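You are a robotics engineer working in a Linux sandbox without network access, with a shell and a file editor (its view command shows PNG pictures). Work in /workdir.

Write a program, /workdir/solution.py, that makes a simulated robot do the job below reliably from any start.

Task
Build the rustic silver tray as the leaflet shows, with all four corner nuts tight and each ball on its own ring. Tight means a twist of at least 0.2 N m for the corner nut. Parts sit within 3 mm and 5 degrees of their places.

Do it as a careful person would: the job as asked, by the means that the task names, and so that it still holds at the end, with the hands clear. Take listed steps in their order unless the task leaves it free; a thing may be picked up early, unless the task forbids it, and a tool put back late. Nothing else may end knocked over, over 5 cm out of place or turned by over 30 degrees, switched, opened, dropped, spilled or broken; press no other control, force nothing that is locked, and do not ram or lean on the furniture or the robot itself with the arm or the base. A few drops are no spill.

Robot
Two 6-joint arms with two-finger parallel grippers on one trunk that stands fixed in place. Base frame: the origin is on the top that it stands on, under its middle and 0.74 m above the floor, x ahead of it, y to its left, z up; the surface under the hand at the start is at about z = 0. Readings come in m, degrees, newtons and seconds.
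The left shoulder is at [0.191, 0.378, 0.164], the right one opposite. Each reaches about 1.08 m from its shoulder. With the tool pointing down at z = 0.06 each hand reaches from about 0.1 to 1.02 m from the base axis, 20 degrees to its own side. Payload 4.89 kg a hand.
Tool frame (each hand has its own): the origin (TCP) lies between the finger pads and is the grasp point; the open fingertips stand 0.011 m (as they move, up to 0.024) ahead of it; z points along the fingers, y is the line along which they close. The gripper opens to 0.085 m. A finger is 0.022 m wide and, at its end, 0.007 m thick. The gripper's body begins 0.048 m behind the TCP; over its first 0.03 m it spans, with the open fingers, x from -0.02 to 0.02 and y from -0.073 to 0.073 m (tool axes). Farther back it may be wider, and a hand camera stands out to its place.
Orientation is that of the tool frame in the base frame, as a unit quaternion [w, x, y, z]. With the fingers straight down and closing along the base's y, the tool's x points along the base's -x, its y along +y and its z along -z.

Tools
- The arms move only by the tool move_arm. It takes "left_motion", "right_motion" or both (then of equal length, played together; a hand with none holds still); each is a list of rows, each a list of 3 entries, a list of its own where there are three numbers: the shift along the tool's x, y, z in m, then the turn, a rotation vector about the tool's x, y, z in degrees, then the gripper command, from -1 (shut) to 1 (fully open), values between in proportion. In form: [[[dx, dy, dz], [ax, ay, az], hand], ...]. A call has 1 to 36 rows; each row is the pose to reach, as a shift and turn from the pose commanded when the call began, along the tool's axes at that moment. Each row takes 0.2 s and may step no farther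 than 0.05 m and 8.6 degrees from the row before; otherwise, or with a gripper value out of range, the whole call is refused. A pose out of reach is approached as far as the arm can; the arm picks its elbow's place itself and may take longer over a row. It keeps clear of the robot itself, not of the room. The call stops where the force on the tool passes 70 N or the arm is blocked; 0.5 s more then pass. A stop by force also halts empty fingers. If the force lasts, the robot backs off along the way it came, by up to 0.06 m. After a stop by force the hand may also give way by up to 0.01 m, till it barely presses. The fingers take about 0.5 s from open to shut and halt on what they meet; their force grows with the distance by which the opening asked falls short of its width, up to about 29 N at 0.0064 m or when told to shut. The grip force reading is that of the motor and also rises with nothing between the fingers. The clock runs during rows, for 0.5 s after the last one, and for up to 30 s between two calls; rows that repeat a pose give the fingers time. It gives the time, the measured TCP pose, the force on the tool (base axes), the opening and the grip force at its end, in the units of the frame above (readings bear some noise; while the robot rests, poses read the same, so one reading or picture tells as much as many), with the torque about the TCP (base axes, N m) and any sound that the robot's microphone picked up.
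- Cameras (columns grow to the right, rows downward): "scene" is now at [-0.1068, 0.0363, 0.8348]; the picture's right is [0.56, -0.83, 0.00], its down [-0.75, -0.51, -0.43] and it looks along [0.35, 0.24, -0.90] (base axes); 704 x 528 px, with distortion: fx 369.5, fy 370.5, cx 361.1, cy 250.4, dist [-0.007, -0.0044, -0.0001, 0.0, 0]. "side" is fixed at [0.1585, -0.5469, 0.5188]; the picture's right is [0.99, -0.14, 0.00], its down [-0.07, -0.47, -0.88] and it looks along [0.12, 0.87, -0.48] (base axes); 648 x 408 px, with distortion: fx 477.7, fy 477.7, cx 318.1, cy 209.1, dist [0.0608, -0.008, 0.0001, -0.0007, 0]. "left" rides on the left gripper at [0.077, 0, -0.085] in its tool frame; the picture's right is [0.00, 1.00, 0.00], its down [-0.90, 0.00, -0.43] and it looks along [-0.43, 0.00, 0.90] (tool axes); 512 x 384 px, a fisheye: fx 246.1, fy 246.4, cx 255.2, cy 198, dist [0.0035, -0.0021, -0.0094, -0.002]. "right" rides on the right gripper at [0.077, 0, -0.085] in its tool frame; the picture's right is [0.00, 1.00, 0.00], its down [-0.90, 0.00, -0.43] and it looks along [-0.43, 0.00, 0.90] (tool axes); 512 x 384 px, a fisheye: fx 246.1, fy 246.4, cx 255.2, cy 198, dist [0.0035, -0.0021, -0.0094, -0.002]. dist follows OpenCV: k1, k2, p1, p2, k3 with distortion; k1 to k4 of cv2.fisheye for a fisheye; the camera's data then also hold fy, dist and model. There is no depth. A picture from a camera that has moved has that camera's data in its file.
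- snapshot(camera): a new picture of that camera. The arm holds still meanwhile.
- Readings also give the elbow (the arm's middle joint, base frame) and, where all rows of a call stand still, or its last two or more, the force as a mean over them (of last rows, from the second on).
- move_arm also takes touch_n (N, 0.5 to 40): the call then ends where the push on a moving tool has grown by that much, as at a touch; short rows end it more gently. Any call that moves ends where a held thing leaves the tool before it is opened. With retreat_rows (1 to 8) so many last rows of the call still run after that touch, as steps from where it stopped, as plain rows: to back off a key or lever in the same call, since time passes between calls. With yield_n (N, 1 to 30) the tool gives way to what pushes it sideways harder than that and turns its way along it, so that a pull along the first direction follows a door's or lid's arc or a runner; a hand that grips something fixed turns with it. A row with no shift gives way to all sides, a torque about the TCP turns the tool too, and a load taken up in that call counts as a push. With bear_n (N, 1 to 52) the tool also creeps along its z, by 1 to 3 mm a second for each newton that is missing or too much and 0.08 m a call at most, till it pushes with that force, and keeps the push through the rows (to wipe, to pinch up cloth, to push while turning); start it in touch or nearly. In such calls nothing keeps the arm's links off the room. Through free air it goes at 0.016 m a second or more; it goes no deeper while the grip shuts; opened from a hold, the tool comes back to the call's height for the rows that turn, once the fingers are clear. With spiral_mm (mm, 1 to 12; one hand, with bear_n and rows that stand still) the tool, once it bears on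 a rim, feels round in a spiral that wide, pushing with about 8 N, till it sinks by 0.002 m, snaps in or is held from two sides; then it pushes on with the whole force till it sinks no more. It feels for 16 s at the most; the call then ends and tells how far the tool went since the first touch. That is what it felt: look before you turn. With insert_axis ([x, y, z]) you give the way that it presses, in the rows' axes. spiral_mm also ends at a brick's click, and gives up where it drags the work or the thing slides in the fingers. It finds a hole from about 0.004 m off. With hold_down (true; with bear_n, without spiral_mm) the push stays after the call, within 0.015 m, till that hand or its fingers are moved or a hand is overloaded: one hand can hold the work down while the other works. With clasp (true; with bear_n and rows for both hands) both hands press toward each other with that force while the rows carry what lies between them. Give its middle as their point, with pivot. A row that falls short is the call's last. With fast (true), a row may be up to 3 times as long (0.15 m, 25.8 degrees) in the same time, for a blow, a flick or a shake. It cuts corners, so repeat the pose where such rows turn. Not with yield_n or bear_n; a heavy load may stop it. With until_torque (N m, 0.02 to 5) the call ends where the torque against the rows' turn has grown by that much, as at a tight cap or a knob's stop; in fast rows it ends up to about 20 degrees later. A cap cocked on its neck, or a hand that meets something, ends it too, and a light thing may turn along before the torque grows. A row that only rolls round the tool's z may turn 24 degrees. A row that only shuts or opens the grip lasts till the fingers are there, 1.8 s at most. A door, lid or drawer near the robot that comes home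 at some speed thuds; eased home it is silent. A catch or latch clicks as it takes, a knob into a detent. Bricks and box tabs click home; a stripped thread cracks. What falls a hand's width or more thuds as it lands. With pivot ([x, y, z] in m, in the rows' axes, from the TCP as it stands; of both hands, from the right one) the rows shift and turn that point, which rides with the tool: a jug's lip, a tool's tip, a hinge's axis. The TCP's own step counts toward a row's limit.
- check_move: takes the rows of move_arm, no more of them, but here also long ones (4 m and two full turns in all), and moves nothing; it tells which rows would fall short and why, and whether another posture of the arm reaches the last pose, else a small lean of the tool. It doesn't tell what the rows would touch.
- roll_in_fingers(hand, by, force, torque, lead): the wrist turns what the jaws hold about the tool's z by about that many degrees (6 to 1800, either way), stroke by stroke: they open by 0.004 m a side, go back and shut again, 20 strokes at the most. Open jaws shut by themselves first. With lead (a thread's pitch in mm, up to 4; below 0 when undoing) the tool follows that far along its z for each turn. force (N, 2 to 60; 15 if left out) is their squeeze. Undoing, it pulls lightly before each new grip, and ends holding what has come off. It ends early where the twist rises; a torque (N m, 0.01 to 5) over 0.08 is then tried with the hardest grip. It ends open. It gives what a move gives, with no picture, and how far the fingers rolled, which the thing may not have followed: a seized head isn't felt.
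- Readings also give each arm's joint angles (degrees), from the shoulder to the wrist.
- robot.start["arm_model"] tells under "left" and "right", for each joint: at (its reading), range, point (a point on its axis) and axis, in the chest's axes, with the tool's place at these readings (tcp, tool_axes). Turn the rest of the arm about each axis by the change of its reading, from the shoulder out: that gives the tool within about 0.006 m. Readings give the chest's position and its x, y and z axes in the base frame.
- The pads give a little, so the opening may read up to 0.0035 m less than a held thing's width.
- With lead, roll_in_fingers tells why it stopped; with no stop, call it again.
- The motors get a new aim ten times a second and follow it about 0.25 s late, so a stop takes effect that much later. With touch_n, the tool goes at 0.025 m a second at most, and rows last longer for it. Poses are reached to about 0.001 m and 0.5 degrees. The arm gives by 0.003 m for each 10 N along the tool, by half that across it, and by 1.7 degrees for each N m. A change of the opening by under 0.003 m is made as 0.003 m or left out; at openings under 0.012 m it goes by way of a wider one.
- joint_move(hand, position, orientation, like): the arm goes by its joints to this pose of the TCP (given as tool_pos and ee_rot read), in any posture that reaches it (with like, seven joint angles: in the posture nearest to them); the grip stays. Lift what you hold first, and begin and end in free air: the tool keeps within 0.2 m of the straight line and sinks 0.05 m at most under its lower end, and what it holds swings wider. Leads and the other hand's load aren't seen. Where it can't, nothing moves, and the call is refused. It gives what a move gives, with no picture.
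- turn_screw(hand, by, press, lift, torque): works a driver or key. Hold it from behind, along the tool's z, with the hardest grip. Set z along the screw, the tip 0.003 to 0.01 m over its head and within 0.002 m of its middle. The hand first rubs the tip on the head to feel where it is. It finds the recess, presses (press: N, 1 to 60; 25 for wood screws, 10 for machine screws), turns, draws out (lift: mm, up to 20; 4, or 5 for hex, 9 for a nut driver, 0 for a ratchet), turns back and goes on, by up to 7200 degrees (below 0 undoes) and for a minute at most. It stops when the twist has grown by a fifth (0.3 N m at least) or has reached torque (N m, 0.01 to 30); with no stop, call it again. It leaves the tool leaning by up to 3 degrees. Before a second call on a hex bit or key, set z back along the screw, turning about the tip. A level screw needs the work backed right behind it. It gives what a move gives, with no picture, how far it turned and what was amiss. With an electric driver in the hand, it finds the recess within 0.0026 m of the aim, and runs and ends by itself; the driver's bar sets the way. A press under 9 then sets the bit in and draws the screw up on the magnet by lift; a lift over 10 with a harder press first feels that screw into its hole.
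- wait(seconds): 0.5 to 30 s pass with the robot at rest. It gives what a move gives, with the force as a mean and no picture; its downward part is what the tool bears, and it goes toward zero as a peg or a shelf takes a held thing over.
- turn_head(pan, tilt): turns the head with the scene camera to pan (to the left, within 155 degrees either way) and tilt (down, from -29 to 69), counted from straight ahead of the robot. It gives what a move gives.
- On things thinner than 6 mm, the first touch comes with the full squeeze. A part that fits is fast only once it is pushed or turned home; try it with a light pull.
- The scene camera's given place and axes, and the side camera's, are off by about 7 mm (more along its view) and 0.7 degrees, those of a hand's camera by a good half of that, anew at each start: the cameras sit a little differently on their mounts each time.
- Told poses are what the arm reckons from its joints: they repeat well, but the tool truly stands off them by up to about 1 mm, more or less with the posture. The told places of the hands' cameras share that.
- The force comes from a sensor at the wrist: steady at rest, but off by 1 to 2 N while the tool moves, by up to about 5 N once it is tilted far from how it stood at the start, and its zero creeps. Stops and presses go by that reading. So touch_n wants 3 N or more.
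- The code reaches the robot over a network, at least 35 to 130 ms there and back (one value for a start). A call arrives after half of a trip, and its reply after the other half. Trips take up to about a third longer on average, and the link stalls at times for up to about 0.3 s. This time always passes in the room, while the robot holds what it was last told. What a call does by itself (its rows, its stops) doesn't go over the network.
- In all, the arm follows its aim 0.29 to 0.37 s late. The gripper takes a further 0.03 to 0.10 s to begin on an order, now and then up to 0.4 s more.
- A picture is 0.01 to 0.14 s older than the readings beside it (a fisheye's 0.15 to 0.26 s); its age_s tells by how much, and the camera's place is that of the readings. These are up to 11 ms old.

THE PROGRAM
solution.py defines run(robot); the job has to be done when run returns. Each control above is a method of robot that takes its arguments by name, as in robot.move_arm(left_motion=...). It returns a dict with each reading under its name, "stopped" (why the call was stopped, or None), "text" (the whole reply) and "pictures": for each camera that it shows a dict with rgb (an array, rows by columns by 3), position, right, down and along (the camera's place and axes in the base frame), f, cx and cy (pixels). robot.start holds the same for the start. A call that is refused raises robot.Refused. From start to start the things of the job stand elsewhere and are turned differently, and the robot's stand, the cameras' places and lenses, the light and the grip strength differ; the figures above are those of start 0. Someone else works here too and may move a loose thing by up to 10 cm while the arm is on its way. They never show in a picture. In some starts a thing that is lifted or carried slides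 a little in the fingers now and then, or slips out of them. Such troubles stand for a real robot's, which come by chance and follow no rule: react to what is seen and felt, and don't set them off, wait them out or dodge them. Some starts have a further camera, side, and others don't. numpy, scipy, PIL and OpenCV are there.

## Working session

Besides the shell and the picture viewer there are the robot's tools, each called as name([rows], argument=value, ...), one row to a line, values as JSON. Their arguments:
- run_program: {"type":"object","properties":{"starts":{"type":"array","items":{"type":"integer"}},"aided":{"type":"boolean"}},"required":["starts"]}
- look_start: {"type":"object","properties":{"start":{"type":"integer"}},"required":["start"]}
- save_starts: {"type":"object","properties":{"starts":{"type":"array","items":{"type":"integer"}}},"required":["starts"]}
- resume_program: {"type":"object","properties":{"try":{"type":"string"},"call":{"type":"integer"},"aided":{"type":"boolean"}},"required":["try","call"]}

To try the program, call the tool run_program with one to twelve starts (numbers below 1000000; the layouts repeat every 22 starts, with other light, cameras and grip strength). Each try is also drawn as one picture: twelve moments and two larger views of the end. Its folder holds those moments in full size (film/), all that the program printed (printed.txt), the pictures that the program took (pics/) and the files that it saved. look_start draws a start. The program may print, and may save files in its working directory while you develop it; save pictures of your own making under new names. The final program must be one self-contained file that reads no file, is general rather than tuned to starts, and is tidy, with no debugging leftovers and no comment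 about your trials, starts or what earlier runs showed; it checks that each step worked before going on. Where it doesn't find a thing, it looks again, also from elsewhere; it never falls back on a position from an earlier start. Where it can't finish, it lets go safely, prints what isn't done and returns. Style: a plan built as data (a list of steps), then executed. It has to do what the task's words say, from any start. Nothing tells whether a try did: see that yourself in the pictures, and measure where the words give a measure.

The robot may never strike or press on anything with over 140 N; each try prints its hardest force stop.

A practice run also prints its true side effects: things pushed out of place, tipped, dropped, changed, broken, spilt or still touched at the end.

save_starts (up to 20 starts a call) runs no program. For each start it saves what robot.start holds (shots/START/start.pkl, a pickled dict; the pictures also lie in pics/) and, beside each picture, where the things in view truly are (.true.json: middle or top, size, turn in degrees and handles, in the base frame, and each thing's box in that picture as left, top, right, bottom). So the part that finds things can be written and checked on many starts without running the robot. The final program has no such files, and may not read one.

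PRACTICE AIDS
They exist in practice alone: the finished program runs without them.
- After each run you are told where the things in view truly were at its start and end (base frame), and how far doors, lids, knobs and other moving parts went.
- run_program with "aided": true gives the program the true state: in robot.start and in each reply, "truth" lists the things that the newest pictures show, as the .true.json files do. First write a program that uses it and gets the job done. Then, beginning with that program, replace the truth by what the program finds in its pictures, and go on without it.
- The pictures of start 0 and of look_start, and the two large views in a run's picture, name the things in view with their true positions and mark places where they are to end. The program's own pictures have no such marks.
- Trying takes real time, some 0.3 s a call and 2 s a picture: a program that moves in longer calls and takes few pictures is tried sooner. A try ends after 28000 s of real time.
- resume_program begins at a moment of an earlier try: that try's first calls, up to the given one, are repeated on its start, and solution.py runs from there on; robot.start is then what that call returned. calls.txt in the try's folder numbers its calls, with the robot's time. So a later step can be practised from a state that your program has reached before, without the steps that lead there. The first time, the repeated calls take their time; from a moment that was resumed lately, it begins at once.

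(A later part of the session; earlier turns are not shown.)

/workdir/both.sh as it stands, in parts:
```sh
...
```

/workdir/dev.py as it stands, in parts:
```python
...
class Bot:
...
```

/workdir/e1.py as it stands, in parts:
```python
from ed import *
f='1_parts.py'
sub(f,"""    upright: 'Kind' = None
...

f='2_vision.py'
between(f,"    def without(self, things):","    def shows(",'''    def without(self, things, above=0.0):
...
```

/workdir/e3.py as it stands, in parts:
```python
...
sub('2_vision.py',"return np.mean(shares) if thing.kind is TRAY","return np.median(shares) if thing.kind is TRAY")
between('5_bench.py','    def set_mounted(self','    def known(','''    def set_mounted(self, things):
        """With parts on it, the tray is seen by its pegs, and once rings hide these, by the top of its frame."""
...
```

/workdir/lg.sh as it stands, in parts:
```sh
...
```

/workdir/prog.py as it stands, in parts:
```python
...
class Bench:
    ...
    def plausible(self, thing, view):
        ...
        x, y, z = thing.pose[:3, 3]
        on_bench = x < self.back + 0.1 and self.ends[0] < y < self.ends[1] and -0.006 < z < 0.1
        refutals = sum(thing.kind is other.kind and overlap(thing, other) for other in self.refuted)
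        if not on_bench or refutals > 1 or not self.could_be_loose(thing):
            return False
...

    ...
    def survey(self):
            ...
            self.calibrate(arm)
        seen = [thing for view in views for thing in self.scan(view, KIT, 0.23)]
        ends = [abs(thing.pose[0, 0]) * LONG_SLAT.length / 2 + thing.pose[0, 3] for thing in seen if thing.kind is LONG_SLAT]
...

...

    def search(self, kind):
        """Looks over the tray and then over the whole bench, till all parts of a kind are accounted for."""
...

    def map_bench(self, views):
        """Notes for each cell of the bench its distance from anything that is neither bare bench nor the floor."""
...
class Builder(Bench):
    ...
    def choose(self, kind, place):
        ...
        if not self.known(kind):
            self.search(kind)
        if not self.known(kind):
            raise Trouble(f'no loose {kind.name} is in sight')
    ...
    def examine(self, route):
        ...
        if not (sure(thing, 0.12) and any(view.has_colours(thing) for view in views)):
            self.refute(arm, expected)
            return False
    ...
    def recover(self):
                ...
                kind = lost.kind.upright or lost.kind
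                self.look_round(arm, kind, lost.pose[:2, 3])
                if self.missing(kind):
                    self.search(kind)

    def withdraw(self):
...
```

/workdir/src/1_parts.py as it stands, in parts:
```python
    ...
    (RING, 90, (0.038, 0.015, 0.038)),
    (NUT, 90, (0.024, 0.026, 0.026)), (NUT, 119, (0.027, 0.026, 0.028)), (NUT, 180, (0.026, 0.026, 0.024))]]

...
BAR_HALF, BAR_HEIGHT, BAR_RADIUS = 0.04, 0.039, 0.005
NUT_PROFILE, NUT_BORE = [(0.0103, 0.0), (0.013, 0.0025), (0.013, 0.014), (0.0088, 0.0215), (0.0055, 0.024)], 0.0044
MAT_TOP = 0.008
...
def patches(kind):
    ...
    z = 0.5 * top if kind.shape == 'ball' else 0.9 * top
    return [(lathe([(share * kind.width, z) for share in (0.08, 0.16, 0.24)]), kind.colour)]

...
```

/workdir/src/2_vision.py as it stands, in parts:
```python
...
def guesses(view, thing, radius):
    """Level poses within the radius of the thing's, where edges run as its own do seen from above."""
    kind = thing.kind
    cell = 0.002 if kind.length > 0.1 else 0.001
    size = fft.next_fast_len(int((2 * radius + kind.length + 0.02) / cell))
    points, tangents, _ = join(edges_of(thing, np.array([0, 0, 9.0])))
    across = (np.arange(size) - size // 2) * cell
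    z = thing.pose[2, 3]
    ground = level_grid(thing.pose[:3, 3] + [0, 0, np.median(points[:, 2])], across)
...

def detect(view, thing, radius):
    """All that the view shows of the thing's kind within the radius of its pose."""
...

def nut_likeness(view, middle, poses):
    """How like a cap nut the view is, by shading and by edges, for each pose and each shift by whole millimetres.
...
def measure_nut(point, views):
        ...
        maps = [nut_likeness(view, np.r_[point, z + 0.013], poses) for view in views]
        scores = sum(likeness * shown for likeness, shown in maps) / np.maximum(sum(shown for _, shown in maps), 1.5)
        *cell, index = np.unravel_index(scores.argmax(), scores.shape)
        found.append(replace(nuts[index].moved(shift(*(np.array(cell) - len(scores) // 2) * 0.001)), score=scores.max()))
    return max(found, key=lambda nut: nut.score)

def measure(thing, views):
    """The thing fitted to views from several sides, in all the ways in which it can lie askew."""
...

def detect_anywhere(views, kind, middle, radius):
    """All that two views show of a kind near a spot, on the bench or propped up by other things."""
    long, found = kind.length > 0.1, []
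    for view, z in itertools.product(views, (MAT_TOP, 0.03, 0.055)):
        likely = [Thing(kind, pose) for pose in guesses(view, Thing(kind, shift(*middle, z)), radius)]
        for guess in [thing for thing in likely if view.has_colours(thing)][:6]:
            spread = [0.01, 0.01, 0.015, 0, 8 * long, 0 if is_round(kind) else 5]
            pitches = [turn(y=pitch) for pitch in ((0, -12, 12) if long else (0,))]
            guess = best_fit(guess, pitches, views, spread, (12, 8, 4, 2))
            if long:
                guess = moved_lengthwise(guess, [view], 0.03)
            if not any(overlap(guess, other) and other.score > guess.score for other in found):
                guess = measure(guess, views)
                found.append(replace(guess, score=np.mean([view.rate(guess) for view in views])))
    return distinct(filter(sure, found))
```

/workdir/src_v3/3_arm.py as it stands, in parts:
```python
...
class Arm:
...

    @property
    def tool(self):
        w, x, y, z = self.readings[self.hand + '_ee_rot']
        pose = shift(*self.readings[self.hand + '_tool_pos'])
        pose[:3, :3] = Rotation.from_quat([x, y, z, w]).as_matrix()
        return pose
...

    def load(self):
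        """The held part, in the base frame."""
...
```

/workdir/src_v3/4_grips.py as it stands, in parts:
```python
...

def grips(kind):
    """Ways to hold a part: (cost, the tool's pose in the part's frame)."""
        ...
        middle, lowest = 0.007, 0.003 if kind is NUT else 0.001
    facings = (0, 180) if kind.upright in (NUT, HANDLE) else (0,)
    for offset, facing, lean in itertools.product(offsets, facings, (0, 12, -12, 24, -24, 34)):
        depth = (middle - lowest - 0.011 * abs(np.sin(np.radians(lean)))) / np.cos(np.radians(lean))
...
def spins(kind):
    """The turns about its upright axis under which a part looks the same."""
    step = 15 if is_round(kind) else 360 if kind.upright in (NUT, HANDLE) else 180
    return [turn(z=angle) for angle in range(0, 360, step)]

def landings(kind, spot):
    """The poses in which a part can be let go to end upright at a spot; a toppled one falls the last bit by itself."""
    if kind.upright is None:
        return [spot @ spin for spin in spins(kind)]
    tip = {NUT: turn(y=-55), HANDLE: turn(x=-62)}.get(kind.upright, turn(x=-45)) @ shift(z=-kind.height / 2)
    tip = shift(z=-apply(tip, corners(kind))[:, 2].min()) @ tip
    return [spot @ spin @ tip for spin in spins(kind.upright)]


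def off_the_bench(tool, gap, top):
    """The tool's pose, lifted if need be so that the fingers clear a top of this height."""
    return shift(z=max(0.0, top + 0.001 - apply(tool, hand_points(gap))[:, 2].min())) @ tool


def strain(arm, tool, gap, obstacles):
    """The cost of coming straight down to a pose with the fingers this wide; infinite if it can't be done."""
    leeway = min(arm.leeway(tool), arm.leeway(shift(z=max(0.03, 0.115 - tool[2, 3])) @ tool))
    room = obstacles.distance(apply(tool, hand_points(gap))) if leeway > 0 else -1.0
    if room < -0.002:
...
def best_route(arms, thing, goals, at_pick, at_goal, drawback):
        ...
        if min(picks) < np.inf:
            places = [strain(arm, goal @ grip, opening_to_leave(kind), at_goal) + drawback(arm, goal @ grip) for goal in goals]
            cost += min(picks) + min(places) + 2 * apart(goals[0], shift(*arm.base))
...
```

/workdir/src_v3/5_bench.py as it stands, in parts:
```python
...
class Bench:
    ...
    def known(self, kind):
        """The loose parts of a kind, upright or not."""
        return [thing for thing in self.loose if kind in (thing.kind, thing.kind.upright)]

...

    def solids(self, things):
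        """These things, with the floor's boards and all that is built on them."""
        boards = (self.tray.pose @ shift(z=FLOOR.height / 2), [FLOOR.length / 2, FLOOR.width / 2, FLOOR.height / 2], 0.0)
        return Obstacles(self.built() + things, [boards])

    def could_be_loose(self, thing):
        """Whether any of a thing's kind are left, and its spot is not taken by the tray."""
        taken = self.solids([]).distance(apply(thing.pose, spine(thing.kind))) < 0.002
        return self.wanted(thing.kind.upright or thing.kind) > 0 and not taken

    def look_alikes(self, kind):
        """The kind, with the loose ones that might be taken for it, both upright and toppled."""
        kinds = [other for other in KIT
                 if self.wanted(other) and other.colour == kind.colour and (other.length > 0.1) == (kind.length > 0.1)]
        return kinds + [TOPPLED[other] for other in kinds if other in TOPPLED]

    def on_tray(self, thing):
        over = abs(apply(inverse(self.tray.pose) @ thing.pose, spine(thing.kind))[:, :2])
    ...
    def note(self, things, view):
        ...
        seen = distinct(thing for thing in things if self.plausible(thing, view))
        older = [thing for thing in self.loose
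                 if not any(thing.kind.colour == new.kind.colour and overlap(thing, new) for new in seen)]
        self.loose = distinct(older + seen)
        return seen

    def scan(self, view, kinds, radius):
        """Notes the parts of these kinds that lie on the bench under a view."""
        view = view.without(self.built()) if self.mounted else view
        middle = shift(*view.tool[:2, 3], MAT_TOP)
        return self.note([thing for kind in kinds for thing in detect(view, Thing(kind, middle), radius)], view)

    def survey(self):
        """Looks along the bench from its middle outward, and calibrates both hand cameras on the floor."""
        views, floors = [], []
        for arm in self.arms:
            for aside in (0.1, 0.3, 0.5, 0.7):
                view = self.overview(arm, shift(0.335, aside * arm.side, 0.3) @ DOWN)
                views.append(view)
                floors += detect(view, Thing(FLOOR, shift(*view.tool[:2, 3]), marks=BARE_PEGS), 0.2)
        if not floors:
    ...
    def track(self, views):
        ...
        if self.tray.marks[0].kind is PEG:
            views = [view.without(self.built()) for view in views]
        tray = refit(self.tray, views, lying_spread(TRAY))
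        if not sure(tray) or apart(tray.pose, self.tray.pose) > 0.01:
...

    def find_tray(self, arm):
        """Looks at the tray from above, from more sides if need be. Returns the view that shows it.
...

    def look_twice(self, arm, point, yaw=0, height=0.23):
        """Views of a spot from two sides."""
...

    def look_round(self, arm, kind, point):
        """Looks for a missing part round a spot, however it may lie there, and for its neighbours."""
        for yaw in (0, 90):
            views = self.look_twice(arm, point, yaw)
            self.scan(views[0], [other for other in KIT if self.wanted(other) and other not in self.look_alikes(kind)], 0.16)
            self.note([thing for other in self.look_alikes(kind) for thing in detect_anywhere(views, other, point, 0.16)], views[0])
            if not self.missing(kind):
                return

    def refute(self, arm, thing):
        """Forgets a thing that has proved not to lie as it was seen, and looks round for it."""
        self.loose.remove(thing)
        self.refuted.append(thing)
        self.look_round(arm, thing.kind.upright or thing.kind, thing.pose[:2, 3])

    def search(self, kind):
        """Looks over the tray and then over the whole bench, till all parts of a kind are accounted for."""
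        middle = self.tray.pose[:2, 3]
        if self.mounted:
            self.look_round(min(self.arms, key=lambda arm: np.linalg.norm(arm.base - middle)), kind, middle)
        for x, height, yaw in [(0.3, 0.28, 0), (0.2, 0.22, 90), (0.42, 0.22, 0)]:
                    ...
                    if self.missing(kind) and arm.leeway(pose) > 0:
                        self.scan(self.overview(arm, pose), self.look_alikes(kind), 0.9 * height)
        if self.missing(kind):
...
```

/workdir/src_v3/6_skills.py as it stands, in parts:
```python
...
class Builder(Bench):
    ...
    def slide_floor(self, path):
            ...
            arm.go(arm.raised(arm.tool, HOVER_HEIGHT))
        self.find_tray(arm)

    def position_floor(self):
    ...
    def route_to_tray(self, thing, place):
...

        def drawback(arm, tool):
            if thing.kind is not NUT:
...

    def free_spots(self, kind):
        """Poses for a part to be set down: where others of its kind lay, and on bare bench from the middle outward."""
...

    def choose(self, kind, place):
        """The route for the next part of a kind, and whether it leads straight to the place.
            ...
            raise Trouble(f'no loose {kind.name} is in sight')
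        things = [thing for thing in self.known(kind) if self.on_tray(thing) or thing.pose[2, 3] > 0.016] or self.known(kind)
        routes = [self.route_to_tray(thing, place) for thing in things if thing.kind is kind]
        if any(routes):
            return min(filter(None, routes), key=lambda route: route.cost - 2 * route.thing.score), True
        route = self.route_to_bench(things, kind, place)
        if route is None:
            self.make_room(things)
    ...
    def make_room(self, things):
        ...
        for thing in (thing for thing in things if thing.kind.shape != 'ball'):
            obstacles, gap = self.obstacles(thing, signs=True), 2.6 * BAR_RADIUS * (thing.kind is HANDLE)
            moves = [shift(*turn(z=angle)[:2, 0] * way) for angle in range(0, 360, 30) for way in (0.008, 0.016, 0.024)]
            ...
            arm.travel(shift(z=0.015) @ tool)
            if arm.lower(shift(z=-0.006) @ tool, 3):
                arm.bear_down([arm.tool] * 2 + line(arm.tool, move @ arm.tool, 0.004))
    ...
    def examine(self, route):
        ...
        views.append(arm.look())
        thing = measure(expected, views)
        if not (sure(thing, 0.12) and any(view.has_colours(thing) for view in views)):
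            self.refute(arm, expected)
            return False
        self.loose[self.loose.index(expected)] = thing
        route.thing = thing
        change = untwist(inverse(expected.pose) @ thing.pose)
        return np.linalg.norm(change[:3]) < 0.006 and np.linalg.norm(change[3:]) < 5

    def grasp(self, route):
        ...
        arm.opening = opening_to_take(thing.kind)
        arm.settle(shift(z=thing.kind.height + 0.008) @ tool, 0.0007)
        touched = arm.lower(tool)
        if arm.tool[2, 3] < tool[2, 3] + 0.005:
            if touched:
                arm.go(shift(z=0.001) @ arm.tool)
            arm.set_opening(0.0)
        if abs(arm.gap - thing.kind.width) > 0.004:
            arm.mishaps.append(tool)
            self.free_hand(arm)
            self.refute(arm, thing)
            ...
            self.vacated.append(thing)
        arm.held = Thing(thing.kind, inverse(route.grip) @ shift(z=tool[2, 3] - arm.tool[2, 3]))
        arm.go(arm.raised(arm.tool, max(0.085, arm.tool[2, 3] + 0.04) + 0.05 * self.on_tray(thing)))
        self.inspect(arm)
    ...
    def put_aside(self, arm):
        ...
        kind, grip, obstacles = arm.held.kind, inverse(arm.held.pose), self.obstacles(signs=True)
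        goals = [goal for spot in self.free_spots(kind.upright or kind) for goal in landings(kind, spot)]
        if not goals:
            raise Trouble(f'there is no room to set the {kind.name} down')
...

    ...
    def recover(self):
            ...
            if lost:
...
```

```bash
cd /workdir && cat > t19.py <<'E'
from t15 import *
from vv import load
PROFS={'old':[(0.013, 0.0), (0.013, 0.014), (0.0088, 0.0215), (0.0055, 0.024)],'cur':list(P.NUT_PROFILE),'new':[(0.010,0),(0.0134,0.002),(0.0134,0.015),(0.0088,0.0222),(0.0045,0.024)]}
R={k:[] for k in PROFS};E={k:[] for k in PROFS}
for tag in ['32.27','32.36','32.30','32.37','32.40','30.17']:
    run=rundir(tag);F=pickle.load(open(run+'/fits.pkl','rb'));pm=picmap(run);seen=set()
    for f in F:
        if f[4]=='cap nut' and f[8]=='inspect' and f[0] not in seen:
            seen.add(f[0]);v=View(loadpic(pm[f[0]]),f[2],.026,f[1])
            for k,p in PROFS.items():
                P.NUT_PROFILE[:]=p;t=fit(Thing(NUT,f[5]),[v],[.003,.001,0,0,0,0]);R[k].append([*(inverse(f[2])@t.pose)[:2,3]*1e3,t.score])
    for c,x,y,z in re.findall(r'choose cap nut.*\n\[(\d+)\]   examine True \(([-\d.]+),([-\d.]+),([-\d.]+)',open(run+'/log.txt').read())[:3]:
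        b,V=case(tag,(int(c)-2,int(c)),.06)
        for k,p in PROFS.items():
            P.NUT_PROFILE[:]=p;t=measure(Thing(NUT,shift(float(x)/1e3,float(y)/1e3,float(z)/1e3)),V);E[k].append([*t.pose[:3,3]*1e3,t.score])
for k in R:
    a=np.array(R[k]);g=np.array(R['old'])[:,2]>.35;e=np.array(E[k]);print(k,g.sum(),np.median(a[g],axis=0),np.std((a-R['old'])[g],axis=0),'| examine z,score',np.median(e[:,2:],axis=0),np.std(e-E['old'],axis=0))
E
python3 t19.py
```

```text
old 79 [-1.41  0.38  0.55] [0. 0. 0.] | examine z,score [7.78 0.6 ] [0. 0. 0. 0.]
cur 79 [-1.22  0.4   0.56] [0.2  0.08 0.02] | examine z,score [7.77 0.62] [0.03 0.02 0.07 0.01]
new 79 [-0.73  0.37  0.56] [0.08 0.06 0.01] | examine z,score [6.87 0.58] [0.05 0.06 0.2  0.01]
```

```bash
cd /workdir && cat > e2.py <<'E'
from ed import *
f='1_parts.py'
sub(f,"[(0.0103, 0.0), (0.013, 0.0025), (0.013, 0.014), (0.0088, 0.0215), (0.0055, 0.024)]","[(0.0103, 0.0), (0.0133, 0.0023), (0.0133, 0.0146), (0.0088, 0.0215), (0.0052, 0.024)]")
sub(f,"(NUT, 119,","(NUT, 121,")
sub(f,"for share in (0.08, 0.16, 0.24)]","for share in (0.09, 0.18, 0.27)]")
f='2_vision.py'
sub(f,"np.maximum(sum(shown for _, shown in maps), 1.5)","np.maximum(sum(shown for _, shown in maps), 0.8 + 0.1 * len(views))")
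between(f,"def detect(view, thing, radius):","def nut_likeness",'''def likely(view, kind, middle, radius, count):
    """The likeliest few guesses at a kind that have its colours."""
    things = (Thing(kind, pose) for pose in guesses(view, Thing(kind, middle), radius))
    return list(itertools.islice(filter(view.has_colours, things), count))


def detect(view, thing, radius):
    """All that the view shows of the thing's kind within the radius of its pose."""
    found = []
    for pose in guesses(view, thing, radius):
        guess = replace(thing, pose=pose)
        if view.has_colours(guess):
            guess = fit(guess, [view], lying_spread(thing.kind))
            found.append(replace(guess, score=view.rate(guess)))
    return distinct(filter(sure, found))


''')
sub(f,'''def measure(thing, views):''','''def detect_nuts(views, middle, radius):
    """All the cap nuts that the views show near a spot, however they lie."""
    points = []
    for view in views:
        for guess in likely(view, NUT, shift(*middle, MAT_TOP), radius, 8):
            if all(np.linalg.norm(guess.pose[:2, 3] - point) > 0.006 for point in points):
                points.append(guess.pose[:2, 3])
    nuts = (measure_nut(point, views) for point in points)
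    return distinct(nut for nut in nuts if sure(nut) and any(view.has_colours(nut) for view in views))


def measure(thing, views):''')
sub(f,'''    kind = thing.kind
    if kind.length < 0.1:
        return refit(''','''    kind = thing.kind
    if part_of(kind) is NUT:
        nut = measure_nut(thing.pose[:2, 3], views)
        return replace(refit(nut, views, [0.002, 0.002, 0.003, 0, 0, 0]), score=nut.score) if nut.kind is NUT else nut
    if kind.length < 0.1:
        return refit(''')
between(f,"def detect_anywhere",None,'''def detect_anywhere(views, kind, middle, radius):
    """All that several views show of a kind near a spot, on the bench or propped up by other things."""
    long, found = kind.length > 0.1, []
    spread = [0.01, 0.01, 0.015, 0, 8 * long, 0 if is_round(kind) else 5]
    pitches = [turn(y=pitch) for pitch in ((0, -12, 12) if long else (0,))]
    for index, z in itertools.product(range(len(views)), (MAT_TOP, 0.03, 0.055)):
        for guess in likely(views[index], kind, shift(*middle, z), radius, 4):
            guess = best_fit(guess, pitches, [views[index], views[index - 1]], spread, (12, 8, 4, 2))
            if long:
                guess = moved_lengthwise(guess, [views[index]], 0.03)
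            if guess.score > 0.25 and not any(overlap(guess, other) and other.score > guess.score for other in found):
                guess = measure(guess, views)
                found.append(replace(guess, score=np.mean(sorted(view.rate(guess) for view in views)[1:])))
    return distinct(filter(sure, found))
''')
f='4_grips.py'
sub(f,"""    facings = (0, 180) if kind.upright in (NUT, HANDLE) else (0,)
""","""    facings = (0, 180) if is_lopsided(kind) else (0,)
""")
sub(f,"""360 if kind.upright in (NUT, HANDLE) else 180""","""360 if is_lopsided(kind) else 180""")
sub(f,'''def grips(kind):''','''def is_lopsided(kind):
    return kind.upright in (NUT, HANDLE) and not is_round(kind)


def grips(kind):''')
between(f,"def landings(kind, spot):","def off_the_bench",'''def landings(kind, spot):
    """The poses in which a part can be let go at a spot; a toppled one falls upright the last bit by itself.

    A cap nut that has rolled far over is turned back in stages, by way of the other poses in which it rests.
    """
    angles = {None: [0], NUT: [28, 90, 121, 180], HANDLE: [28]}.get(kind.upright, [45])
    return [spot @ spin @ tipped(part_of(kind), angle) @ inverse(stance(kind))
            for angle in angles if angle <= kind.tip for spin in spins(part_of(kind))]


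def awkwardness(kind, goal, tool):
    """The cost of leaving a part on the bench in the goal's pose, with the tool in its pose."""
    tip = np.degrees(np.arccos(np.clip((goal @ stance(kind))[2, 2], -1, 1)))
    drop = off_the_bench(tool, opening_to_leave(kind), 0.0)[2, 3] - tool[2, 3]
    return 0.1 * tilt_of(tool) + 0.2 * max(0.0, tip - 45) + (np.inf if drop > 0.012 else 0.0)


''')
sub(f,"drawback(arm, goal @ grip) for goal in goals]","drawback(arm, goal, goal @ grip)\n                      for goal in goals]")
f='5_bench.py'
sub(f,"if kind in (thing.kind, thing.kind.upright)]","if part_of(thing.kind) is kind]")
between(f,"    def solids(self, things):","    def on_tray(",'''    def solids(self, things):
        """These things, with the whole tray as far as it is built."""
        boards = (self.tray.pose @ shift(z=FLOOR.height / 2), [FLOOR.length / 2, FLOOR.width / 2, FLOOR.height / 2], 0.0)
        return Obstacles([self.tray, *self.built(), *things], [boards])

    def could_be_loose(self, thing):
        """Whether any of a thing's kind are left, and its spot is not taken by the tray."""
        room = self.solids([]).distance(apply(thing.pose, spine(thing.kind)))
        return self.wanted(part_of(thing.kind)) > 0 and room > (0.008 if part_of(thing.kind) is NUT else 0.002)

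    def look_alikes(self, kind):
        """The kind, with the loose ones that might be taken for it."""
        return [other for other in KIT
                if self.wanted(other) and other.colour == kind.colour and (other.length > 0.1) == (kind.length > 0.1)]

''')
between(f,"        older = [thing for thing in self.loose","    def survey(",'''        older = [thing for thing in self.loose
                 if not any(thing.kind.colour == new.kind.colour and overlap(thing, new) for new in seen)]
        self.loose = distinct(older + seen)
        return seen

    def past_tray(self, views, kind):
        """The views, less all of the tray that stands above a part of this kind on its floor."""
        return [view.without([self.tray, *self.built()], FLOOR.height + kind.height) for view in views]

    def scan(self, view, kinds, radius):
        """Notes the parts of these kinds that lie on the bench under a view."""
        view = view.without([self.tray, *self.built()]) if self.mounted else view
        middle, found = view.tool[:2, 3], []
        for kind in kinds:
            found += (detect_nuts([view], middle, radius) if kind is NUT
                      else detect(view, Thing(kind, shift(*middle, MAT_TOP)), radius))
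        return self.note(found, view)

''')
between(f,"    def find_tray(self, arm):","    def look_twice",'''    def spot_tray(self, arm):
        """Looks at the tray from above, from more sides if need be. Returns the view that shows it, or None.

        The pegs' pattern repeats itself, so a tray that has moved has to show itself whole.
        """
        for pose in self.views_of_tray(arm):
            self.use(arm).travel(pose, 0.3 if arm.held else 0.2)
            view = arm.look().without([arm.load()] if arm.held else [])
            if self.track([view]):
                return view
            for tray in detect(view, self.tray, 0.15):
                if np.sum(view.shares(tray) > 0.35) >= max(4, len(tray.marks) - 1):
                    self.tray = replace(tray, pose=level(tray.pose))
                    return view
        return None

    def find_tray(self, arm):
        view = self.spot_tray(arm)
        if view is None:
            raise Trouble('the tray is not in sight')
        return view

''')
sub(f,"""            views = [view.without(self.built()) for view in views]
""","""            views = [view.without(self.built() + list(filter(self.on_tray, self.loose))) for view in views]
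""")
between(f,"    def look_round(self, arm, kind, point):","    def search(",'''    def look_round(self, arm, kind, point):
        """Looks from four sides for a part round a spot, however it may lie there, and for its neighbours."""
        views, found = self.look_twice(arm, point) + self.look_twice(arm, point, 90), []
        self.scan(views[0], [other for other in KIT if self.wanted(other) and other not in self.look_alikes(kind)], 0.16)
        for alike in self.look_alikes(kind):
            clear = views if alike.length > 0.1 else self.past_tray(views, alike)
            if alike is NUT:
                found += detect_nuts(clear, point, 0.16)
            else:
                found += [thing for way in ways_to_lie(alike) for thing in detect_anywhere(clear, way, point, 0.16)]
        self.note(found, views[0])

    def refute(self, arm, thing):
        """Forgets a thing that has proved not to lie as it was seen, and looks round for it."""
        self.loose.remove(thing)
        self.refuted.append(thing)
        self.look_round(arm, part_of(thing.kind), thing.pose[:2, 3])

''')
sub(f,"""                        self.scan(self.overview(arm, pose), self.look_alikes(kind), 0.9 * height)""","""                        self.scan(self.overview(arm, pose), kinds, 0.9 * height)""")
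sub(f,"""        middle = self.tray.pose[:2, 3]
        if self.mounted:""","""        middle = self.tray.pose[:2, 3]
        kinds = [way for alike in self.look_alikes(kind) for way in ways_to_lie(alike) if way.upright is not NUT]
        if self.mounted:""")
f='6_skills.py'
sub(f,"def drawback(arm, tool):","def drawback(arm, _, tool):")
between(f,"    def free_spots(self, kind):","    def choose(",'''    def free_spots(self, kind, near):
        """Poses for a part to be set down, where others lay or on bare bench; first those with room and near a pose."""
        grid = [shift(x, y) @ turn(z=yaw) for y in np.arange(-0.7, 0.701, 0.04) for x in (0.26, 0.32, 0.38)
                for yaw in ((0,) if is_round(kind) else (0, 90))]
        bare = [spot for spot in grid if self.margin(kind, spot) > 0.025]
        vacated = [level(thing.pose, thing.pose[2, 3]) for thing in self.vacated if thing.kind.length >= kind.length]
        obstacles, tray, spots = self.obstacles(signs=True), self.solids([]), []
        for spot in vacated + bare:
            points = apply(spot, spine(kind))
            room = min(obstacles.distance(points), tray.distance(points) - 0.03) - kind.width / 2
            if room > 0.015:
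                spots.append((apart(spot, near) + 5 * max(0.0, (0.06 if is_round(kind) else 0.02) - room), spot))
        return [spot for _, spot in sorted(spots, key=lambda entry: entry[0])]

    def route_to_bench(self, thing, place):
        """The way for a thing to a spot from which, upright, it can best go on to its place; or None."""
        kind, obstacles, routes = part_of(thing.kind), self.obstacles(thing, signs=True), []
        for spot in self.free_spots(kind, thing.pose)[:40]:
            onward = cost_of(self.route_to_tray(Thing(kind, spot), place))
            route = onward < np.inf and best_route(self.arms, thing, landings(thing.kind, spot), obstacles, obstacles,
                                                   lambda _, goal, tool: awkwardness(thing.kind, goal, tool))
            if route:
                routes.append(replace(route, cost=route.cost + onward + len(routes)))
                if len(routes) > 5:
                    break
        return min(routes, key=cost_of, default=None)

''')
sub(f,"""        things = [thing for thing in self.known(kind) if self.on_tray(thing) or thing.pose[2, 3] > 0.016] or self.known(kind)
""","""        things = sorted(self.known(kind), key=lambda thing: -thing.score)[:self.wanted(kind)]
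        things = [thing for thing in things if self.on_tray(thing) or thing.pose[2, 3] > 0.016] or things
""")
sub(f,"""        route = self.route_to_bench(things, kind, place)
""","""        route = next(filter(None, (self.route_to_bench(thing, place) for thing in things)), None)
""")
sub(f,"""            obstacles, gap = self.obstacles(thing, signs=True), 2.6""","""            obstacles, gap = self.obstacles(thing, signs=True), 2.6""")
sub(f,"""            if arm.lower(shift(z=-0.006) @ tool, 3):""","""            if arm.lower(off_the_bench(shift(z=-0.016) @ tool, gap, MAT_TOP), 3):""")
sub(f,"self.look_round(arm, thing.kind.upright or thing.kind, thing.pose[:2, 3])","self.look_round(arm, part_of(thing.kind), thing.pose[:2, 3])")
sub(f,"""        thing = measure(expected, views)
        if not (sure(thing, 0.12)""","""        thing = measure(expected, self.past_tray(views, expected.kind) if expected.kind.length < 0.1 else views)
        if not (sure(thing, 0.12) and self.could_be_loose(thing)""")
sub(f,"""        return np.linalg.norm(change[:3]) < 0.006 and np.linalg.norm(change[3:]) < 5
""","""        return (thing.kind is expected.kind and np.linalg.norm(change[:3]) < 0.006
                and np.linalg.norm(change[3:]) < (5 if thing.kind.length > 0.1 else 15))
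""")
sub(f,"""        self.loose[self.loose.index(expected)] = thing
""","""        if is_round(thing.kind):
            thing.pose[:3, :3] = expected.pose[:3, :3]
        self.loose[self.loose.index(expected)] = thing
""")
sub(f,"""        arm.settle(shift(z=thing.kind.height + 0.008) @ tool, 0.0007)
        touched = arm.lower(tool)
""","""        arm.settle(shift(z=thing.kind.height + 0.008) @ tool, 0.0007)
        unloaded = arm.weight
        touched = arm.lower(tool)
""")
sub(f,"""        if abs(arm.gap - thing.kind.width) > 0.004:
            arm.mishaps.append(tool)
""","""        gripped = abs(arm.gap - thing.kind.width) < 0.004
        if gripped and self.on_tray(thing) and thing.kind.shape != 'ball':
            arm.go(shift(z=0.008) @ arm.tool)
            gripped = arm.weight < unloaded + 2.0
            if not gripped:
                arm.lower(tool)
        if not gripped:
            arm.mishaps.append(tool)
""")
sub(f,"""        arm.held = Thing(thing.kind, inverse(route.grip) @ shift(z=tool[2, 3] - arm.tool[2, 3]))
""","""        arm.held = Thing(thing.kind, inverse(route.grip) @ shift(z=short))
""")
sub(f,"""        gripped = abs(arm.gap - thing.kind.width) < 0.004
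""","""        gripped, short = abs(arm.gap - thing.kind.width) < 0.004, tool[2, 3] - arm.tool[2, 3]
""")
sub(f,"""        goals = [goal for spot in self.free_spots(kind.upright or kind) for goal in landings(kind, spot)]
""","""        goals = [goal for spot in self.free_spots(part_of(kind), arm.tool)[:30] for goal in landings(kind, spot)]
""")
sub(f,"""                               + apart(goal, arm.tool) + 0.002 * abs(wrap(yaw_of(goal @ grip) - yaw_of(arm.tool)))))""",
"""                               + awkwardness(kind, goal, goal @ grip) + apart(goal, arm.tool)
                               + 0.002 * abs(wrap(yaw_of(goal @ grip) - yaw_of(arm.tool)))))""")
sub(f,"""            self.find_tray(arm)
        expected = self.tray.pose @ place""","""            self.spot_tray(arm)
        expected = self.tray.pose @ place""")
sub(f,"kind = lost.kind.upright or lost.kind","kind = part_of(lost.kind)")
f='3_arm.py'
sub(f,'''    def load(self):''','''    @property
    def weight(self):
        return -self.readings[self.hand + '_wrist_force'][2]

    def load(self):''')
E
python3 e2.py && sed -i 's/{"%d"/{"%d"/' devrun.py && python3 build.py && grep -n "upright or" src/*.py; cat sim1.py | head -40
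```

```text
src/1_parts.py:167:    return kind.upright or kind
src/5_bench.py:49:        """The loose parts of a kind, upright or not."""
"""offline: survey cache + plan feasibility"""
import sys,pickle,os,time
from off import *
import devrun
from devrun import ps
class FR:
    start={**pickle.load(open('shots/16/start.pkl','rb')),'arm_model':{'left':{'point':[[.06,.42]]},'right':{'point':[[.06,-.42]]}}};n=0
devrun.RB[0]=FR
def bench(r):
    b=Builder(FR);fs=pics(r[5:]);views=[v for v in map(mkview,fs) if v.tool[2,3]>.27]
    c=r+'/cache.pkl'
    if not os.path.exists(c):
        fl=[f for v in views for f in detect(v,Thing(FLOOR,shift(*v.tool[:2,3]),marks=BARE_PEGS),.2)]
        b.tray=distinct(fl)[0];seen=[]
        for v in views: seen+=b.scan(v,KIT,.23)
        ends=[abs(t.pose[0,0])*.14+t.pose[0,3] for t in seen if t.kind is LONG_SLAT];b.back=np.median(ends)+.012
        seen=distinct(t for t in seen if t.pose[0,3]<b.back+.01)
        b.loose=[t for k,n in KIT.items() for t in [t for t in seen if t.kind is k][:n]]
        pickle.dump((b.tray,b.back,b.loose),open(c,'wb'))
    b.tray,b.back,b.loose=pickle.load(open(c,'rb'));b.map_bench(views);b.overviews=views;return b
if __name__=='__main__':
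  ims=[]
  for r in sorted(glob.glob('runs/008_*')):
    if len(sys.argv)>1 and r.split('start')[1] not in sys.argv[1:]: continue
    b=bench(r);t0=time.time();path=b.floor_path();t1=time.time()-t0
    print(r[9:],'back %.3f'%b.back,np.round(b.ends,2),len(b.loose),ps(path[0]),'->',ps(path[-1]),len(path),'strain %.1f'%b.post_strain(path[-1]),'room %.3f min %.3f'%(b.margin(FLOOR,path[-1]),b.margin(FLOOR,np.array(path[1:] or path)).min()),'%.1fs'%t1)
    b.tray=replace(b.tray,pose=path[-1]);out=[]
    for st in make_plan()[2:22]:
        k,pl=st.arguments;t0=time.time()
        if not any(t.kind is k for t in b.loose): out.append('none');continue
        try: ro,direct=b.choose(k,pl)
        except Trouble: out.append('FAIL');continue
        s=ro.arm.hand[0]+'%.1f'%ro.cost
        b.loose.remove(ro.thing);b.vacated.append(ro.thing)
        if not direct:
            ro=b.route_to_tray(Thing(k,ro.goal),pl);s+='>'+ro.arm.hand[0]+'%.1f'%ro.cost
        if k is NUT:
            f,l=stroke_range(ro.arm,ro.goal@ro.grip,b.obstacles());s+=f'({l-f},{time.time()-t0:.0f}s)'
        out.append(s);b.mount(Thing(k,b.tray.pose@pl))
    print('   ',' '.join(out),flush=True)
```

```bash
cd /workdir && cat > e3.py <<'E'
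from ed import *
f='6_skills.py'
sub(f,"""        if is_round(thing.kind):
            thing.pose[:3, :3] = expected.pose[:3, :3]
""","")
f='2_vision.py'
between(f,"        found.append(replace(nuts[index]","def detect_nuts",'''        spot = shift(*(point + 0.001 * (np.array(cell) - len(scores) // 2)), z)
        kind = nuts[index].kind
        found.append(Thing(kind, spot if is_round(kind) else spot @ turn(z=yaw_of(nuts[index].pose)), scores.max()))
    return max(found, key=lambda nut: nut.score)


''')
E
python3 e3.py; python3 build.py; cat > ev13.py <<'E'
from sim1 import *
import prog as P
P.fit=devrun._fit
half=int(sys.argv[1]);_s=P.sure
P.sure=lambda t,a=0:t.score>.25 if part_of(t.kind) is NUT else _s(t,a)
for r in sorted(glob.glob('runs/008_*'))[half::2]:
    b=bench(r);old=[t for t in b.loose if t.kind is NUT];t0=time.time();good={};gh=[]
    for v in b.overviews:
        for n in detect_nuts([v],v.tool[:2,3],.23):
            k=[i for i,o in enumerate(old) if apart(o.pose,n.pose)<.012]
            if k: good.setdefault(k[0],[]).append('%.0f%s'%(n.score*100,'' if n.kind is NUT else '/%d'%n.kind.tip))
            elif b.plausible(n,v):
                o=min(b.loose,key=lambda o:b.solids([o]).distance(n.pose[None,:3,3]));gh.append('%.0f/%d@%s%.0f'%(n.score*100,n.kind.tip,o.kind.name[:7],1e3*b.solids([o]).distance(n.pose[None,:3,3])))
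    print(r[9:],len(old),[' '.join(g) for g in good.values()],'GHOSTS',' '.join(sorted(gh,reverse=True)[:5]),'%.0fs'%(time.time()-t0),flush=True)
E
time sh both.sh ev13.py
```

```text
start10 4 ['54/90 56/90', '51/90 52/90', '51/121 48/90', '40/90 43/180'] GHOSTS 57/121@small s-4 47/121@long sl11 47/121@long sl11 46/180@long sl-3 46/121@long sl11 28s
start15 4 ['61/180 55/121', '54/90 33/90', '52/90 51/90', '52/90 49/121'] GHOSTS 55/180@small s-4 49/121@long sl11 47/180@long sl-0 47/121@long sl12 46/121@long sl12 26s
start17 4 ['54/90 50/90', '54/90 48/90', '49/90 43/90', '38/180 38/121'] GHOSTS 58/121@small s2 56/121@small s-4 50/121@long sl5 49/121@long sl5 49/121@long sl-6 31s
start28 4 ['55/90 48/90', '52 52/90', '51/121 48', '50 50/90'] GHOSTS 56/180@small s6 47/121@long sl6 46/121@long sl6 45/121@long sl6 45/121@long sl6 34s
start7 3 ['54 57/90', '50 51/90', '48 51'] GHOSTS 56/180@small s-1 44/121@long sl3 43/90@long sl2 43/90@long sl-3 43/121@long sl3 34s
start14 4 ['65/90', '53/90 54/90', '52', '51/90'] GHOSTS 61/90@cap nut12 54/90@cap nut11 54/180@small s-1 51/90@cap nut10 44/121@long sl12 31s
start16 4 ['60/90 49/90', '55/90', '52/90 54/90', '38/180 37/90'] GHOSTS 56/180@small s-5 56/121@cap nut10 47/121@long sl13 47/121@long sl12 46/121@long sl12 30s
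start18 4 ['55 53/90', '53/90 50', '51 49', '56'] GHOSTS 57/90@cap nut12 55/121@small s-4 45/121@long sl9 45/121@long sl7 44/121@long sl9 31s
start3 4 ['54 56', '54/90 57/90', '53 56/90', '49 52/90'] GHOSTS 56/180@small s7 53/121@small s1 48/180@long sl8 48/121@long sl9 48/121@long sl1 28s
start8 4 ['59/90 52/90', '56 49/90', '55/90 55/90', '40/90 48/180'] GHOSTS 57/180@small s7 54/121@small s-2 51/121@long sl12 48/121@long sl12 47/121@long sl13 26s
real	2m36.687s
user	4m56.480s
sys	0m2.195s
```

```bash
cd /workdir && cat > e4.py <<'E'
from ed import *
f='5_bench.py'
between(f,"    def scan(self, view, kinds, radius):","    def survey(","")
sub(f,"seen = [thing for view in views for thing in self.scan(view, KIT, 0.23)]",
"seen = [thing for view in views for thing in self.note(on_bench(view, KIT, view.tool[:2, 3], 0.23), view)]")
sub(f,"""        on_bench = x < self.back + 0.1 and""","""        within = x < self.back + 0.1 and""")
sub(f,"if not on_bench or refutals","if not within or refutals")
between(f,"    def look_round(self, arm, kind, point):","    def refute(",'''    def look_round(self, arm, kind, point):
        """Looks from four sides for a part round a spot, however it may lie there, and for its neighbours."""
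        views = self.look_twice(arm, point) + self.look_twice(arm, point, 90)
        alikes = self.look_alikes(kind)
        others = on_bench(views[0], [other for other in KIT if self.wanted(other) and other not in alikes], point, 0.16)
        near = [thing for thing in self.loose if apart(thing.pose, shift(*point)) < 0.12]
        self.loose = [thing for thing in self.loose if thing not in near]
        found = [self.verified(thing, views, 0.12 * (thing in near)) for thing in near + list(filter(self.could_be_loose, others))]
        for alike in alikes:
            clear = self.past_tray(views, alike)
            if alike is NUT:
                found += detect_nuts(clear, point, 0.16)
            else:
                found += [thing for way in ways_to_lie(alike) for thing in detect_anywhere(clear, way, point, 0.16)]
        self.note(filter(None, found), views[0])

''')
between(f,"    def past_tray(","    def survey(",'''    def past_tray(self, views, kind):
        """For a small kind, the views less all of the tray that stands higher than it would on the floor."""
        return [view.without([self.tray, *self.built()] * (kind.length < 0.1), FLOOR.height + kind.height) for view in views]

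    def verified(self, thing, views, allowance):
        """A thing as it is measured in the views, or None if they don't bear it out."""
        thing = measure(thing, self.past_tray(views, thing.kind))
        shown = sure(thing, allowance) and any(view.has_colours(thing) for view in views)
        return thing if shown and self.could_be_loose(thing) else None

''')
between(f,"    def search(self, kind):","    def map_bench",'''    def search(self, kind, last_seen):
        """Looks over the bench, from where a part was last seen outward, till all of its kind are accounted for."""
        points = [np.array([x, y]) for x in (0.2, 0.42) for y in np.arange(self.ends[0] + 0.12, self.ends[1], 0.21)]
        for point in sorted([self.tray.pose[:2, 3], *points], key=lambda point: apart(shift(*point), last_seen)):
            if not self.missing(kind):
                return
            self.look_round(min(self.arms, key=lambda arm: abs(np.linalg.norm(point - arm.base) - 0.45)), kind, point)
        self.refuted = []

''')
f='2_vision.py'
sub(f,'''def nut_likeness(''','''def on_bench(view, kinds, middle, radius):
    """The parts of these kinds that a view shows standing on the bench near a spot."""
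    return [thing for kind in kinds for thing in detect(view, Thing(kind, shift(*middle, MAT_TOP)), radius)]


def nut_likeness(''')
f='6_skills.py'
sub(f,"""            self.search(kind)
        if not self.known(kind):""","""            self.search(kind, self.vacated[-1].pose if self.vacated else self.tray.pose)
        if not self.known(kind):""")
between(f,"        thing = measure(expected, self.past_tray","            self.refute(arm, expected)","""        thing = self.verified(expected, views, 0.12)
        if thing is None:
""")
sub(f,"""                self.look_round(arm, kind, lost.pose[:2, 3])
                if self.missing(kind):
                    self.search(kind)
""","""                self.look_round(arm, kind, lost.pose[:2, 3])
                self.search(kind, lost.pose)
""")
E
python3 e4.py; python3 build.py; sed -i 's/wrapm(Bench,.search.,lambda s,r,k:/wrapm(Bench,"search",lambda s,r,k,p:/' devrun.py; sed -i 's/seen+=b.scan(v,KIT,.23)/seen+=b.note(on_bench(v,KIT,v.tool[:2,3],.23),v)/' sim1.py
cat > ev14.py <<'E'
from ev7 import *
import prog as P
def run(tag,calls,kind,point,drop=None):
    b,V=case(tag,calls);it=iter([V[:2],V[2:] or V[:2]]);b.look_twice=lambda *a,**k:next(it)
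    if len(b.known(kind))>=b.wanted(kind): pass
    devrun.LOG.clear();t0=time.time();b.look_round(None,kind,np.array(point));print(tag,calls,'step',b.step,'%.0fs'%(time.time()-t0),[l for l in devrun.LOG if 'note' in l],flush=True);return b,V
if __name__=='__main__':
    half=int(sys.argv[1]);L=[]
    for tag in ['32.30','32.33','32.37','32.40','32.36','32.27','32.44','32.38']:
        pr=pairs(tag);n=0
        for c,k,x,y in re.findall(r'\[(\d+)\]   looked round ([a-z ]+) \[ *([-\d.]+) +([-\d.]+) *\]',open(rundir(tag)+'/log.txt').read()):
            ps_=[p for p in pr if int(c)-7<=p[1]<=int(c)]
            if ps_ and n<5: n+=1;L.append((tag,sum(ps_,()),devrun.KINDS[k.strip()],(float(x)/1e3,float(y)/1e3)))
    for a in L[half::2]: run(*a)
E
time sh both.sh ev14.py | sed 's/ t0.0//g; s/ y-\?0.00//g' | cut -c1-420
```

```text
Still running in the background as job /tmp/bash_jobs.1000/9df043c9ec7d (pid 8540).
```

```bash
cd /workdir; cat /tmp/bash_jobs.1000/9df043c9ec7d/rc 2>/dev/null; pgrep -af ev14; cat o1.txt o2.txt | sed 's/ t0.0//g; s/ y-\?0.00//g' | cut -c1-420
```

```text
0
32.30 (399, 401) step 12 29s ['[0]   note ']
32.30 (515, 517) step 13 40s ['[0]   note ring(489.9,-472.9,6.8)0.70 toppled cap nut(514.0,-299.0,0.0 y-156.00)0.58']
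32.33 (197, 199) step 6 41s ['[0]   note long slat(368.3,26.2,8.4 y-0.10 t1.3)0.93']
32.33 (228, 230) step 6 42s ['[0]   note long slat(368.0,26.3,8.5 y-0.08 t0.8)0.93 long slat(369.7,83.9,8.5 y-0.55 t0.8)0.92']
32.37 (143, 145) step 5 31s ['[0]   note long slat(367.9,-74.1,8.5 y0.10 t1.5)0.91 short slat(317.8,-20.3,8.3 y6.93 t0.2)0.91 short slat(316.8,-10.1,30.6 y-1.94 t18.1)0.56']
32.37 (500, 502) step 12 32s ['[0]   note toppled cap nut(326.0,-238.0,12.0 y156.00)0.45']
32.37 (529, 531) step 12 33s ['[0]   note toppled cap nut(326.0,-238.0,12.0 y156.00)0.44']
32.40 (285, 287) step 10 26s ['[0]   note small silver ball(355.2,-89.2,12.2)0.71 ring(372.3,-28.0,8.1)0.83 ring(445.2,-27.9,8.0)0.80 ring(299.2,-27.9,8.3)0.80 cap nut(434.0,56.0,8.0)0.54 ring(427.0,-94.0,1.9)0.53 cap nut(354.0,28.0,8.0)0.52 cap nut(281.0,28.0,8.0)0.50']
32.40 (461, 463) step 12 33s ['[0]   note white ball(399.0,446.2,-1.5)0.57 toppled cap nut(374.0,418.0,8.0 y-48.00)0.39']
32.36 (167, 169) step 6 44s ['[0]   note long slat(265.9,613.4,8.8 y3.21 t0.2)0.95 long slat(306.7,660.4,8.8 y3.16 t0.3)0.95']
32.36 (294, 296) step 10 35s ['[0]   note ']
32.36 (306, 308, 313, 315) step 10 56s ['[0]   note ']
32.27 (126, 128) step 3 44s ['[0]   note long slat(333.3,-249.3,13.8 y-31.51 t1.5)0.83']
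32.27 (223, 225) step 5 46s ['[0]   note short slat(324.3,33.3,20.5 y21.16 t1.9)0.86']
32.44 (78, 80) step 2 51s ['[0]   note ']
32.44 (168, 170, 172, 174) step 5 70s ['[0]   note long slat(320.2,625.4,9.0 y-0.29 t1.8)0.89']
32.44 (194, 196) step 5 71s ['[0]   note long slat(319.9,625.3,9.2 y-0.27 t1.9)0.91']
32.30 (496, 498) step 13 40s ['[0]   note toppled cap nut(516.0,-304.0,0.0 y-144.00)0.44']
32.33 (181, 183, 185, 187) step 6 50s ['[0]   note long slat(368.8,26.5,8.2 y-0.09 t2.2)0.88']
32.33 (205, 207) step 6 39s ['[0]   note long slat(368.2,26.3,8.4 y-0.12 t1.4)0.94']
32.33 (500, 502) step 12 28s ['[0]   note cap nut(360.0,-177.0,12.0)0.37']
32.37 (304, 306) step 9 34s ['[0]   note handle(369.5,-443.1,0.3 y-26.73 t1.0)0.74']
/workdir/prog.py:240: RuntimeWarning: divide by zero encountered in divide
  depths = (distances - normals @ eye) / slants
32.37 (514, 516) step 12 34s ['[0]   note toppled cap nut(326.0,-238.0,12.0 y156.00)0.42']
32.40 (190, 192) step 7 43s ['[0]   note long slat(335.0,514.5,29.7 y-9.63 t8.6)0.95 long slat(458.5,368.3,56.3 y-89.16 t15.3)0.67']
32.40 (371, 373) step 11 39s ['[0]   note cap nut(454.0,96.0,8.0)0.50']
32.40 (568, 570) step 13 34s ['[0]   note white ball(398.7,447.2,-3.1)0.52']
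32.36 (257, 259) step 9 31s ['[0]   note handle(378.2,416.6,49.1 y0.12 t2.3)0.67']
32.36 (306, 308) step 10 20s ['[0]   note ']
32.27 (102, 104) step 3 41s ['[0]   note handle(353.4,-417.9,7.9 y0.26 t0.3)0.77 long slat(332.7,-249.1,11.9 y-32.27 t3.6)0.84']
32.27 (200, 202) step 5 33s ['[0]   note long slat(368.2,25.4,8.6 y0.16 t3.2)0.89 long slat(368.0,118.2,8.4 y0.03 t1.4)0.89 short slat(349.6,181.6,8.5 y-9.16 t0.4)0.89']
32.27 (340, 342) step 9 33s ['[0]   note handle(353.9,-418.4,8.8 y0.03 t0.9)0.78 ring(423.0,-579.2,6.9)0.74 ring(350.1,-579.6,6.6)0.70 cap nut(478.3,-522.3,6.0)0.55 cap nut(404.9,-522.5,8.2)0.54 cap nut(331.9,-523.2,6.2)0.53 cap nut(278.7,-517.6,5.1)0.52']
32.44 (157, 159) step 5 68s ['[0]   note toppled short slat(397.4,486.5,13.3 y-2.59 t3.9)0.56']
32.44 (182, 184, 186, 188) step 5 79s ['[0]   note toppled short slat(395.7,495.0,1.2 y-2.21 t9.8)0.63 toppled short slat(394.8,477.4,25.3 y-1.49 t17.1)0.55']
32.38 (92, 94) step 2 47s ['[0]   note long slat(318.6,530.5,8.3 y-0.27 t2.6)0.92 long slat(403.3,410.1,17.5 y43.94 t6.9)0.77 toppled long slat(345.2,471.1,85.1 y-0.27 t39.0)0.55']
```

```bash
cd /workdir && ./lg.sh 032_start44 "step 5" 200 | head -24; cat > t20.py <<'E'
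from ev14 import *
b,V=case('32.44',(182,184,186,188));K=[k for k in TOPPLED if k.upright is SHORT_SLAT][0]
t=measure(Thing(K,shift(.3957,.495,0)@turn(z=-2.2)),V);print(ps(t.pose),t.score,untwist(t.pose),[v.shares(t) for v in V],[v.rate(t) for v in V])
ims=[]
for v in V:
    im=draw(v,[t],4);c=(v.project(t.pose[:3,3])*4).astype(int);im=cv2.copyMakeBorder(im,450,450,450,450,0);ims.append(im[c[1]:c[1]+900,c[0]:c[0]+900])
montage(ims,'v/m1.png',2,800,['']*4)
E
python3 t20.py
```

```text
[143] == step 5 layer 2: short slat 2 clock 353.9 real 334
[143] choose short slat left cost 1.68 (302.5,714.4,8.1 y0.13 t0.1) tool (302.5,714.4,33.8 y0.13 t0.1) -> (383.3,466.5,49.7 y177.05 t0.0)
[147]   examine True (303.2,715.2,8.9 y0.06 t1.2) 0.95
[152]   held [ 0.02  1.35 26.27 -0.   -0.    0.13] 0.94 gap 0.022 TRUE-est [ 0.2 -1.6  0.9] tilt 0
[152]   carry 0.13
[154]   SABOTAGE short slat (382.5,466.6,100.4 y-3.45 t0.1)
[154] ## layer 2: short slat 2: slipped (sabotage)
[159]   note long slat(319.8,625.1,8.8 y-0.35 t0.1)0.93 long slat(317.6,668.3,8.6 y-0.21 t0.3)0.93
[159]   note short slat on its side(397.6,486.6,12.8 y-2.58 t3.4)0.56
[159]   looked round short slat [382. 467.] missing False TILTED short slat(395,491,11 y178.0 t90)
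[164]   sighted False z 26.8 t1.7 0.29
[170]   note long slat(317.6,668.2,8.7 y-0.27 t0.5)0.92 long slat(319.7,625.1,8.9 y-0.37 t0.2)0.92
[170]   note 
[174]   note long slat(320.4,625.2,8.9 y-0.46 t0.4)0.92
[174]   note 
[174]   looked round short slat [398. 487.] missing True TILTED short slat(395,491,11 y178.0 t90)
[174]   made room ['short slat on its side(397.6,486.6,12.8 y-2.58 t3.4)']
[174] ## layer 2: short slat 2: no arm can take the short slat as it lies
[180]   sighted False z 27.3 t1.3 0.28
[184]   note 
[184]   note 
[188]   note 
[188]   note short slat(365.8,487.0,2.8 y0.32 t50.3)0.58 short slat on its side(401.9,446.6,63.0 y-1.52 t29.8)0.55
[188]   looked round short slat [377. 341.] missing False TILTED short slat(395,491,11 y178.0 t90)
(395.7,495.1,1.0 y-2.32 t9.8) 0.6006675192871749 [ 0.4   0.5   0.    9.81 -0.16 -2.31] [array([0.61, 0.61]), array([0.76, 0.5 ]), array([0.8 , 0.66]), array([0.76, 0.45])] [np.float64(0.6085285439391915), np.float64(0.5685260188684093), np.float64(0.6962531499856109), np.float64(0.5293623643554874)]
```

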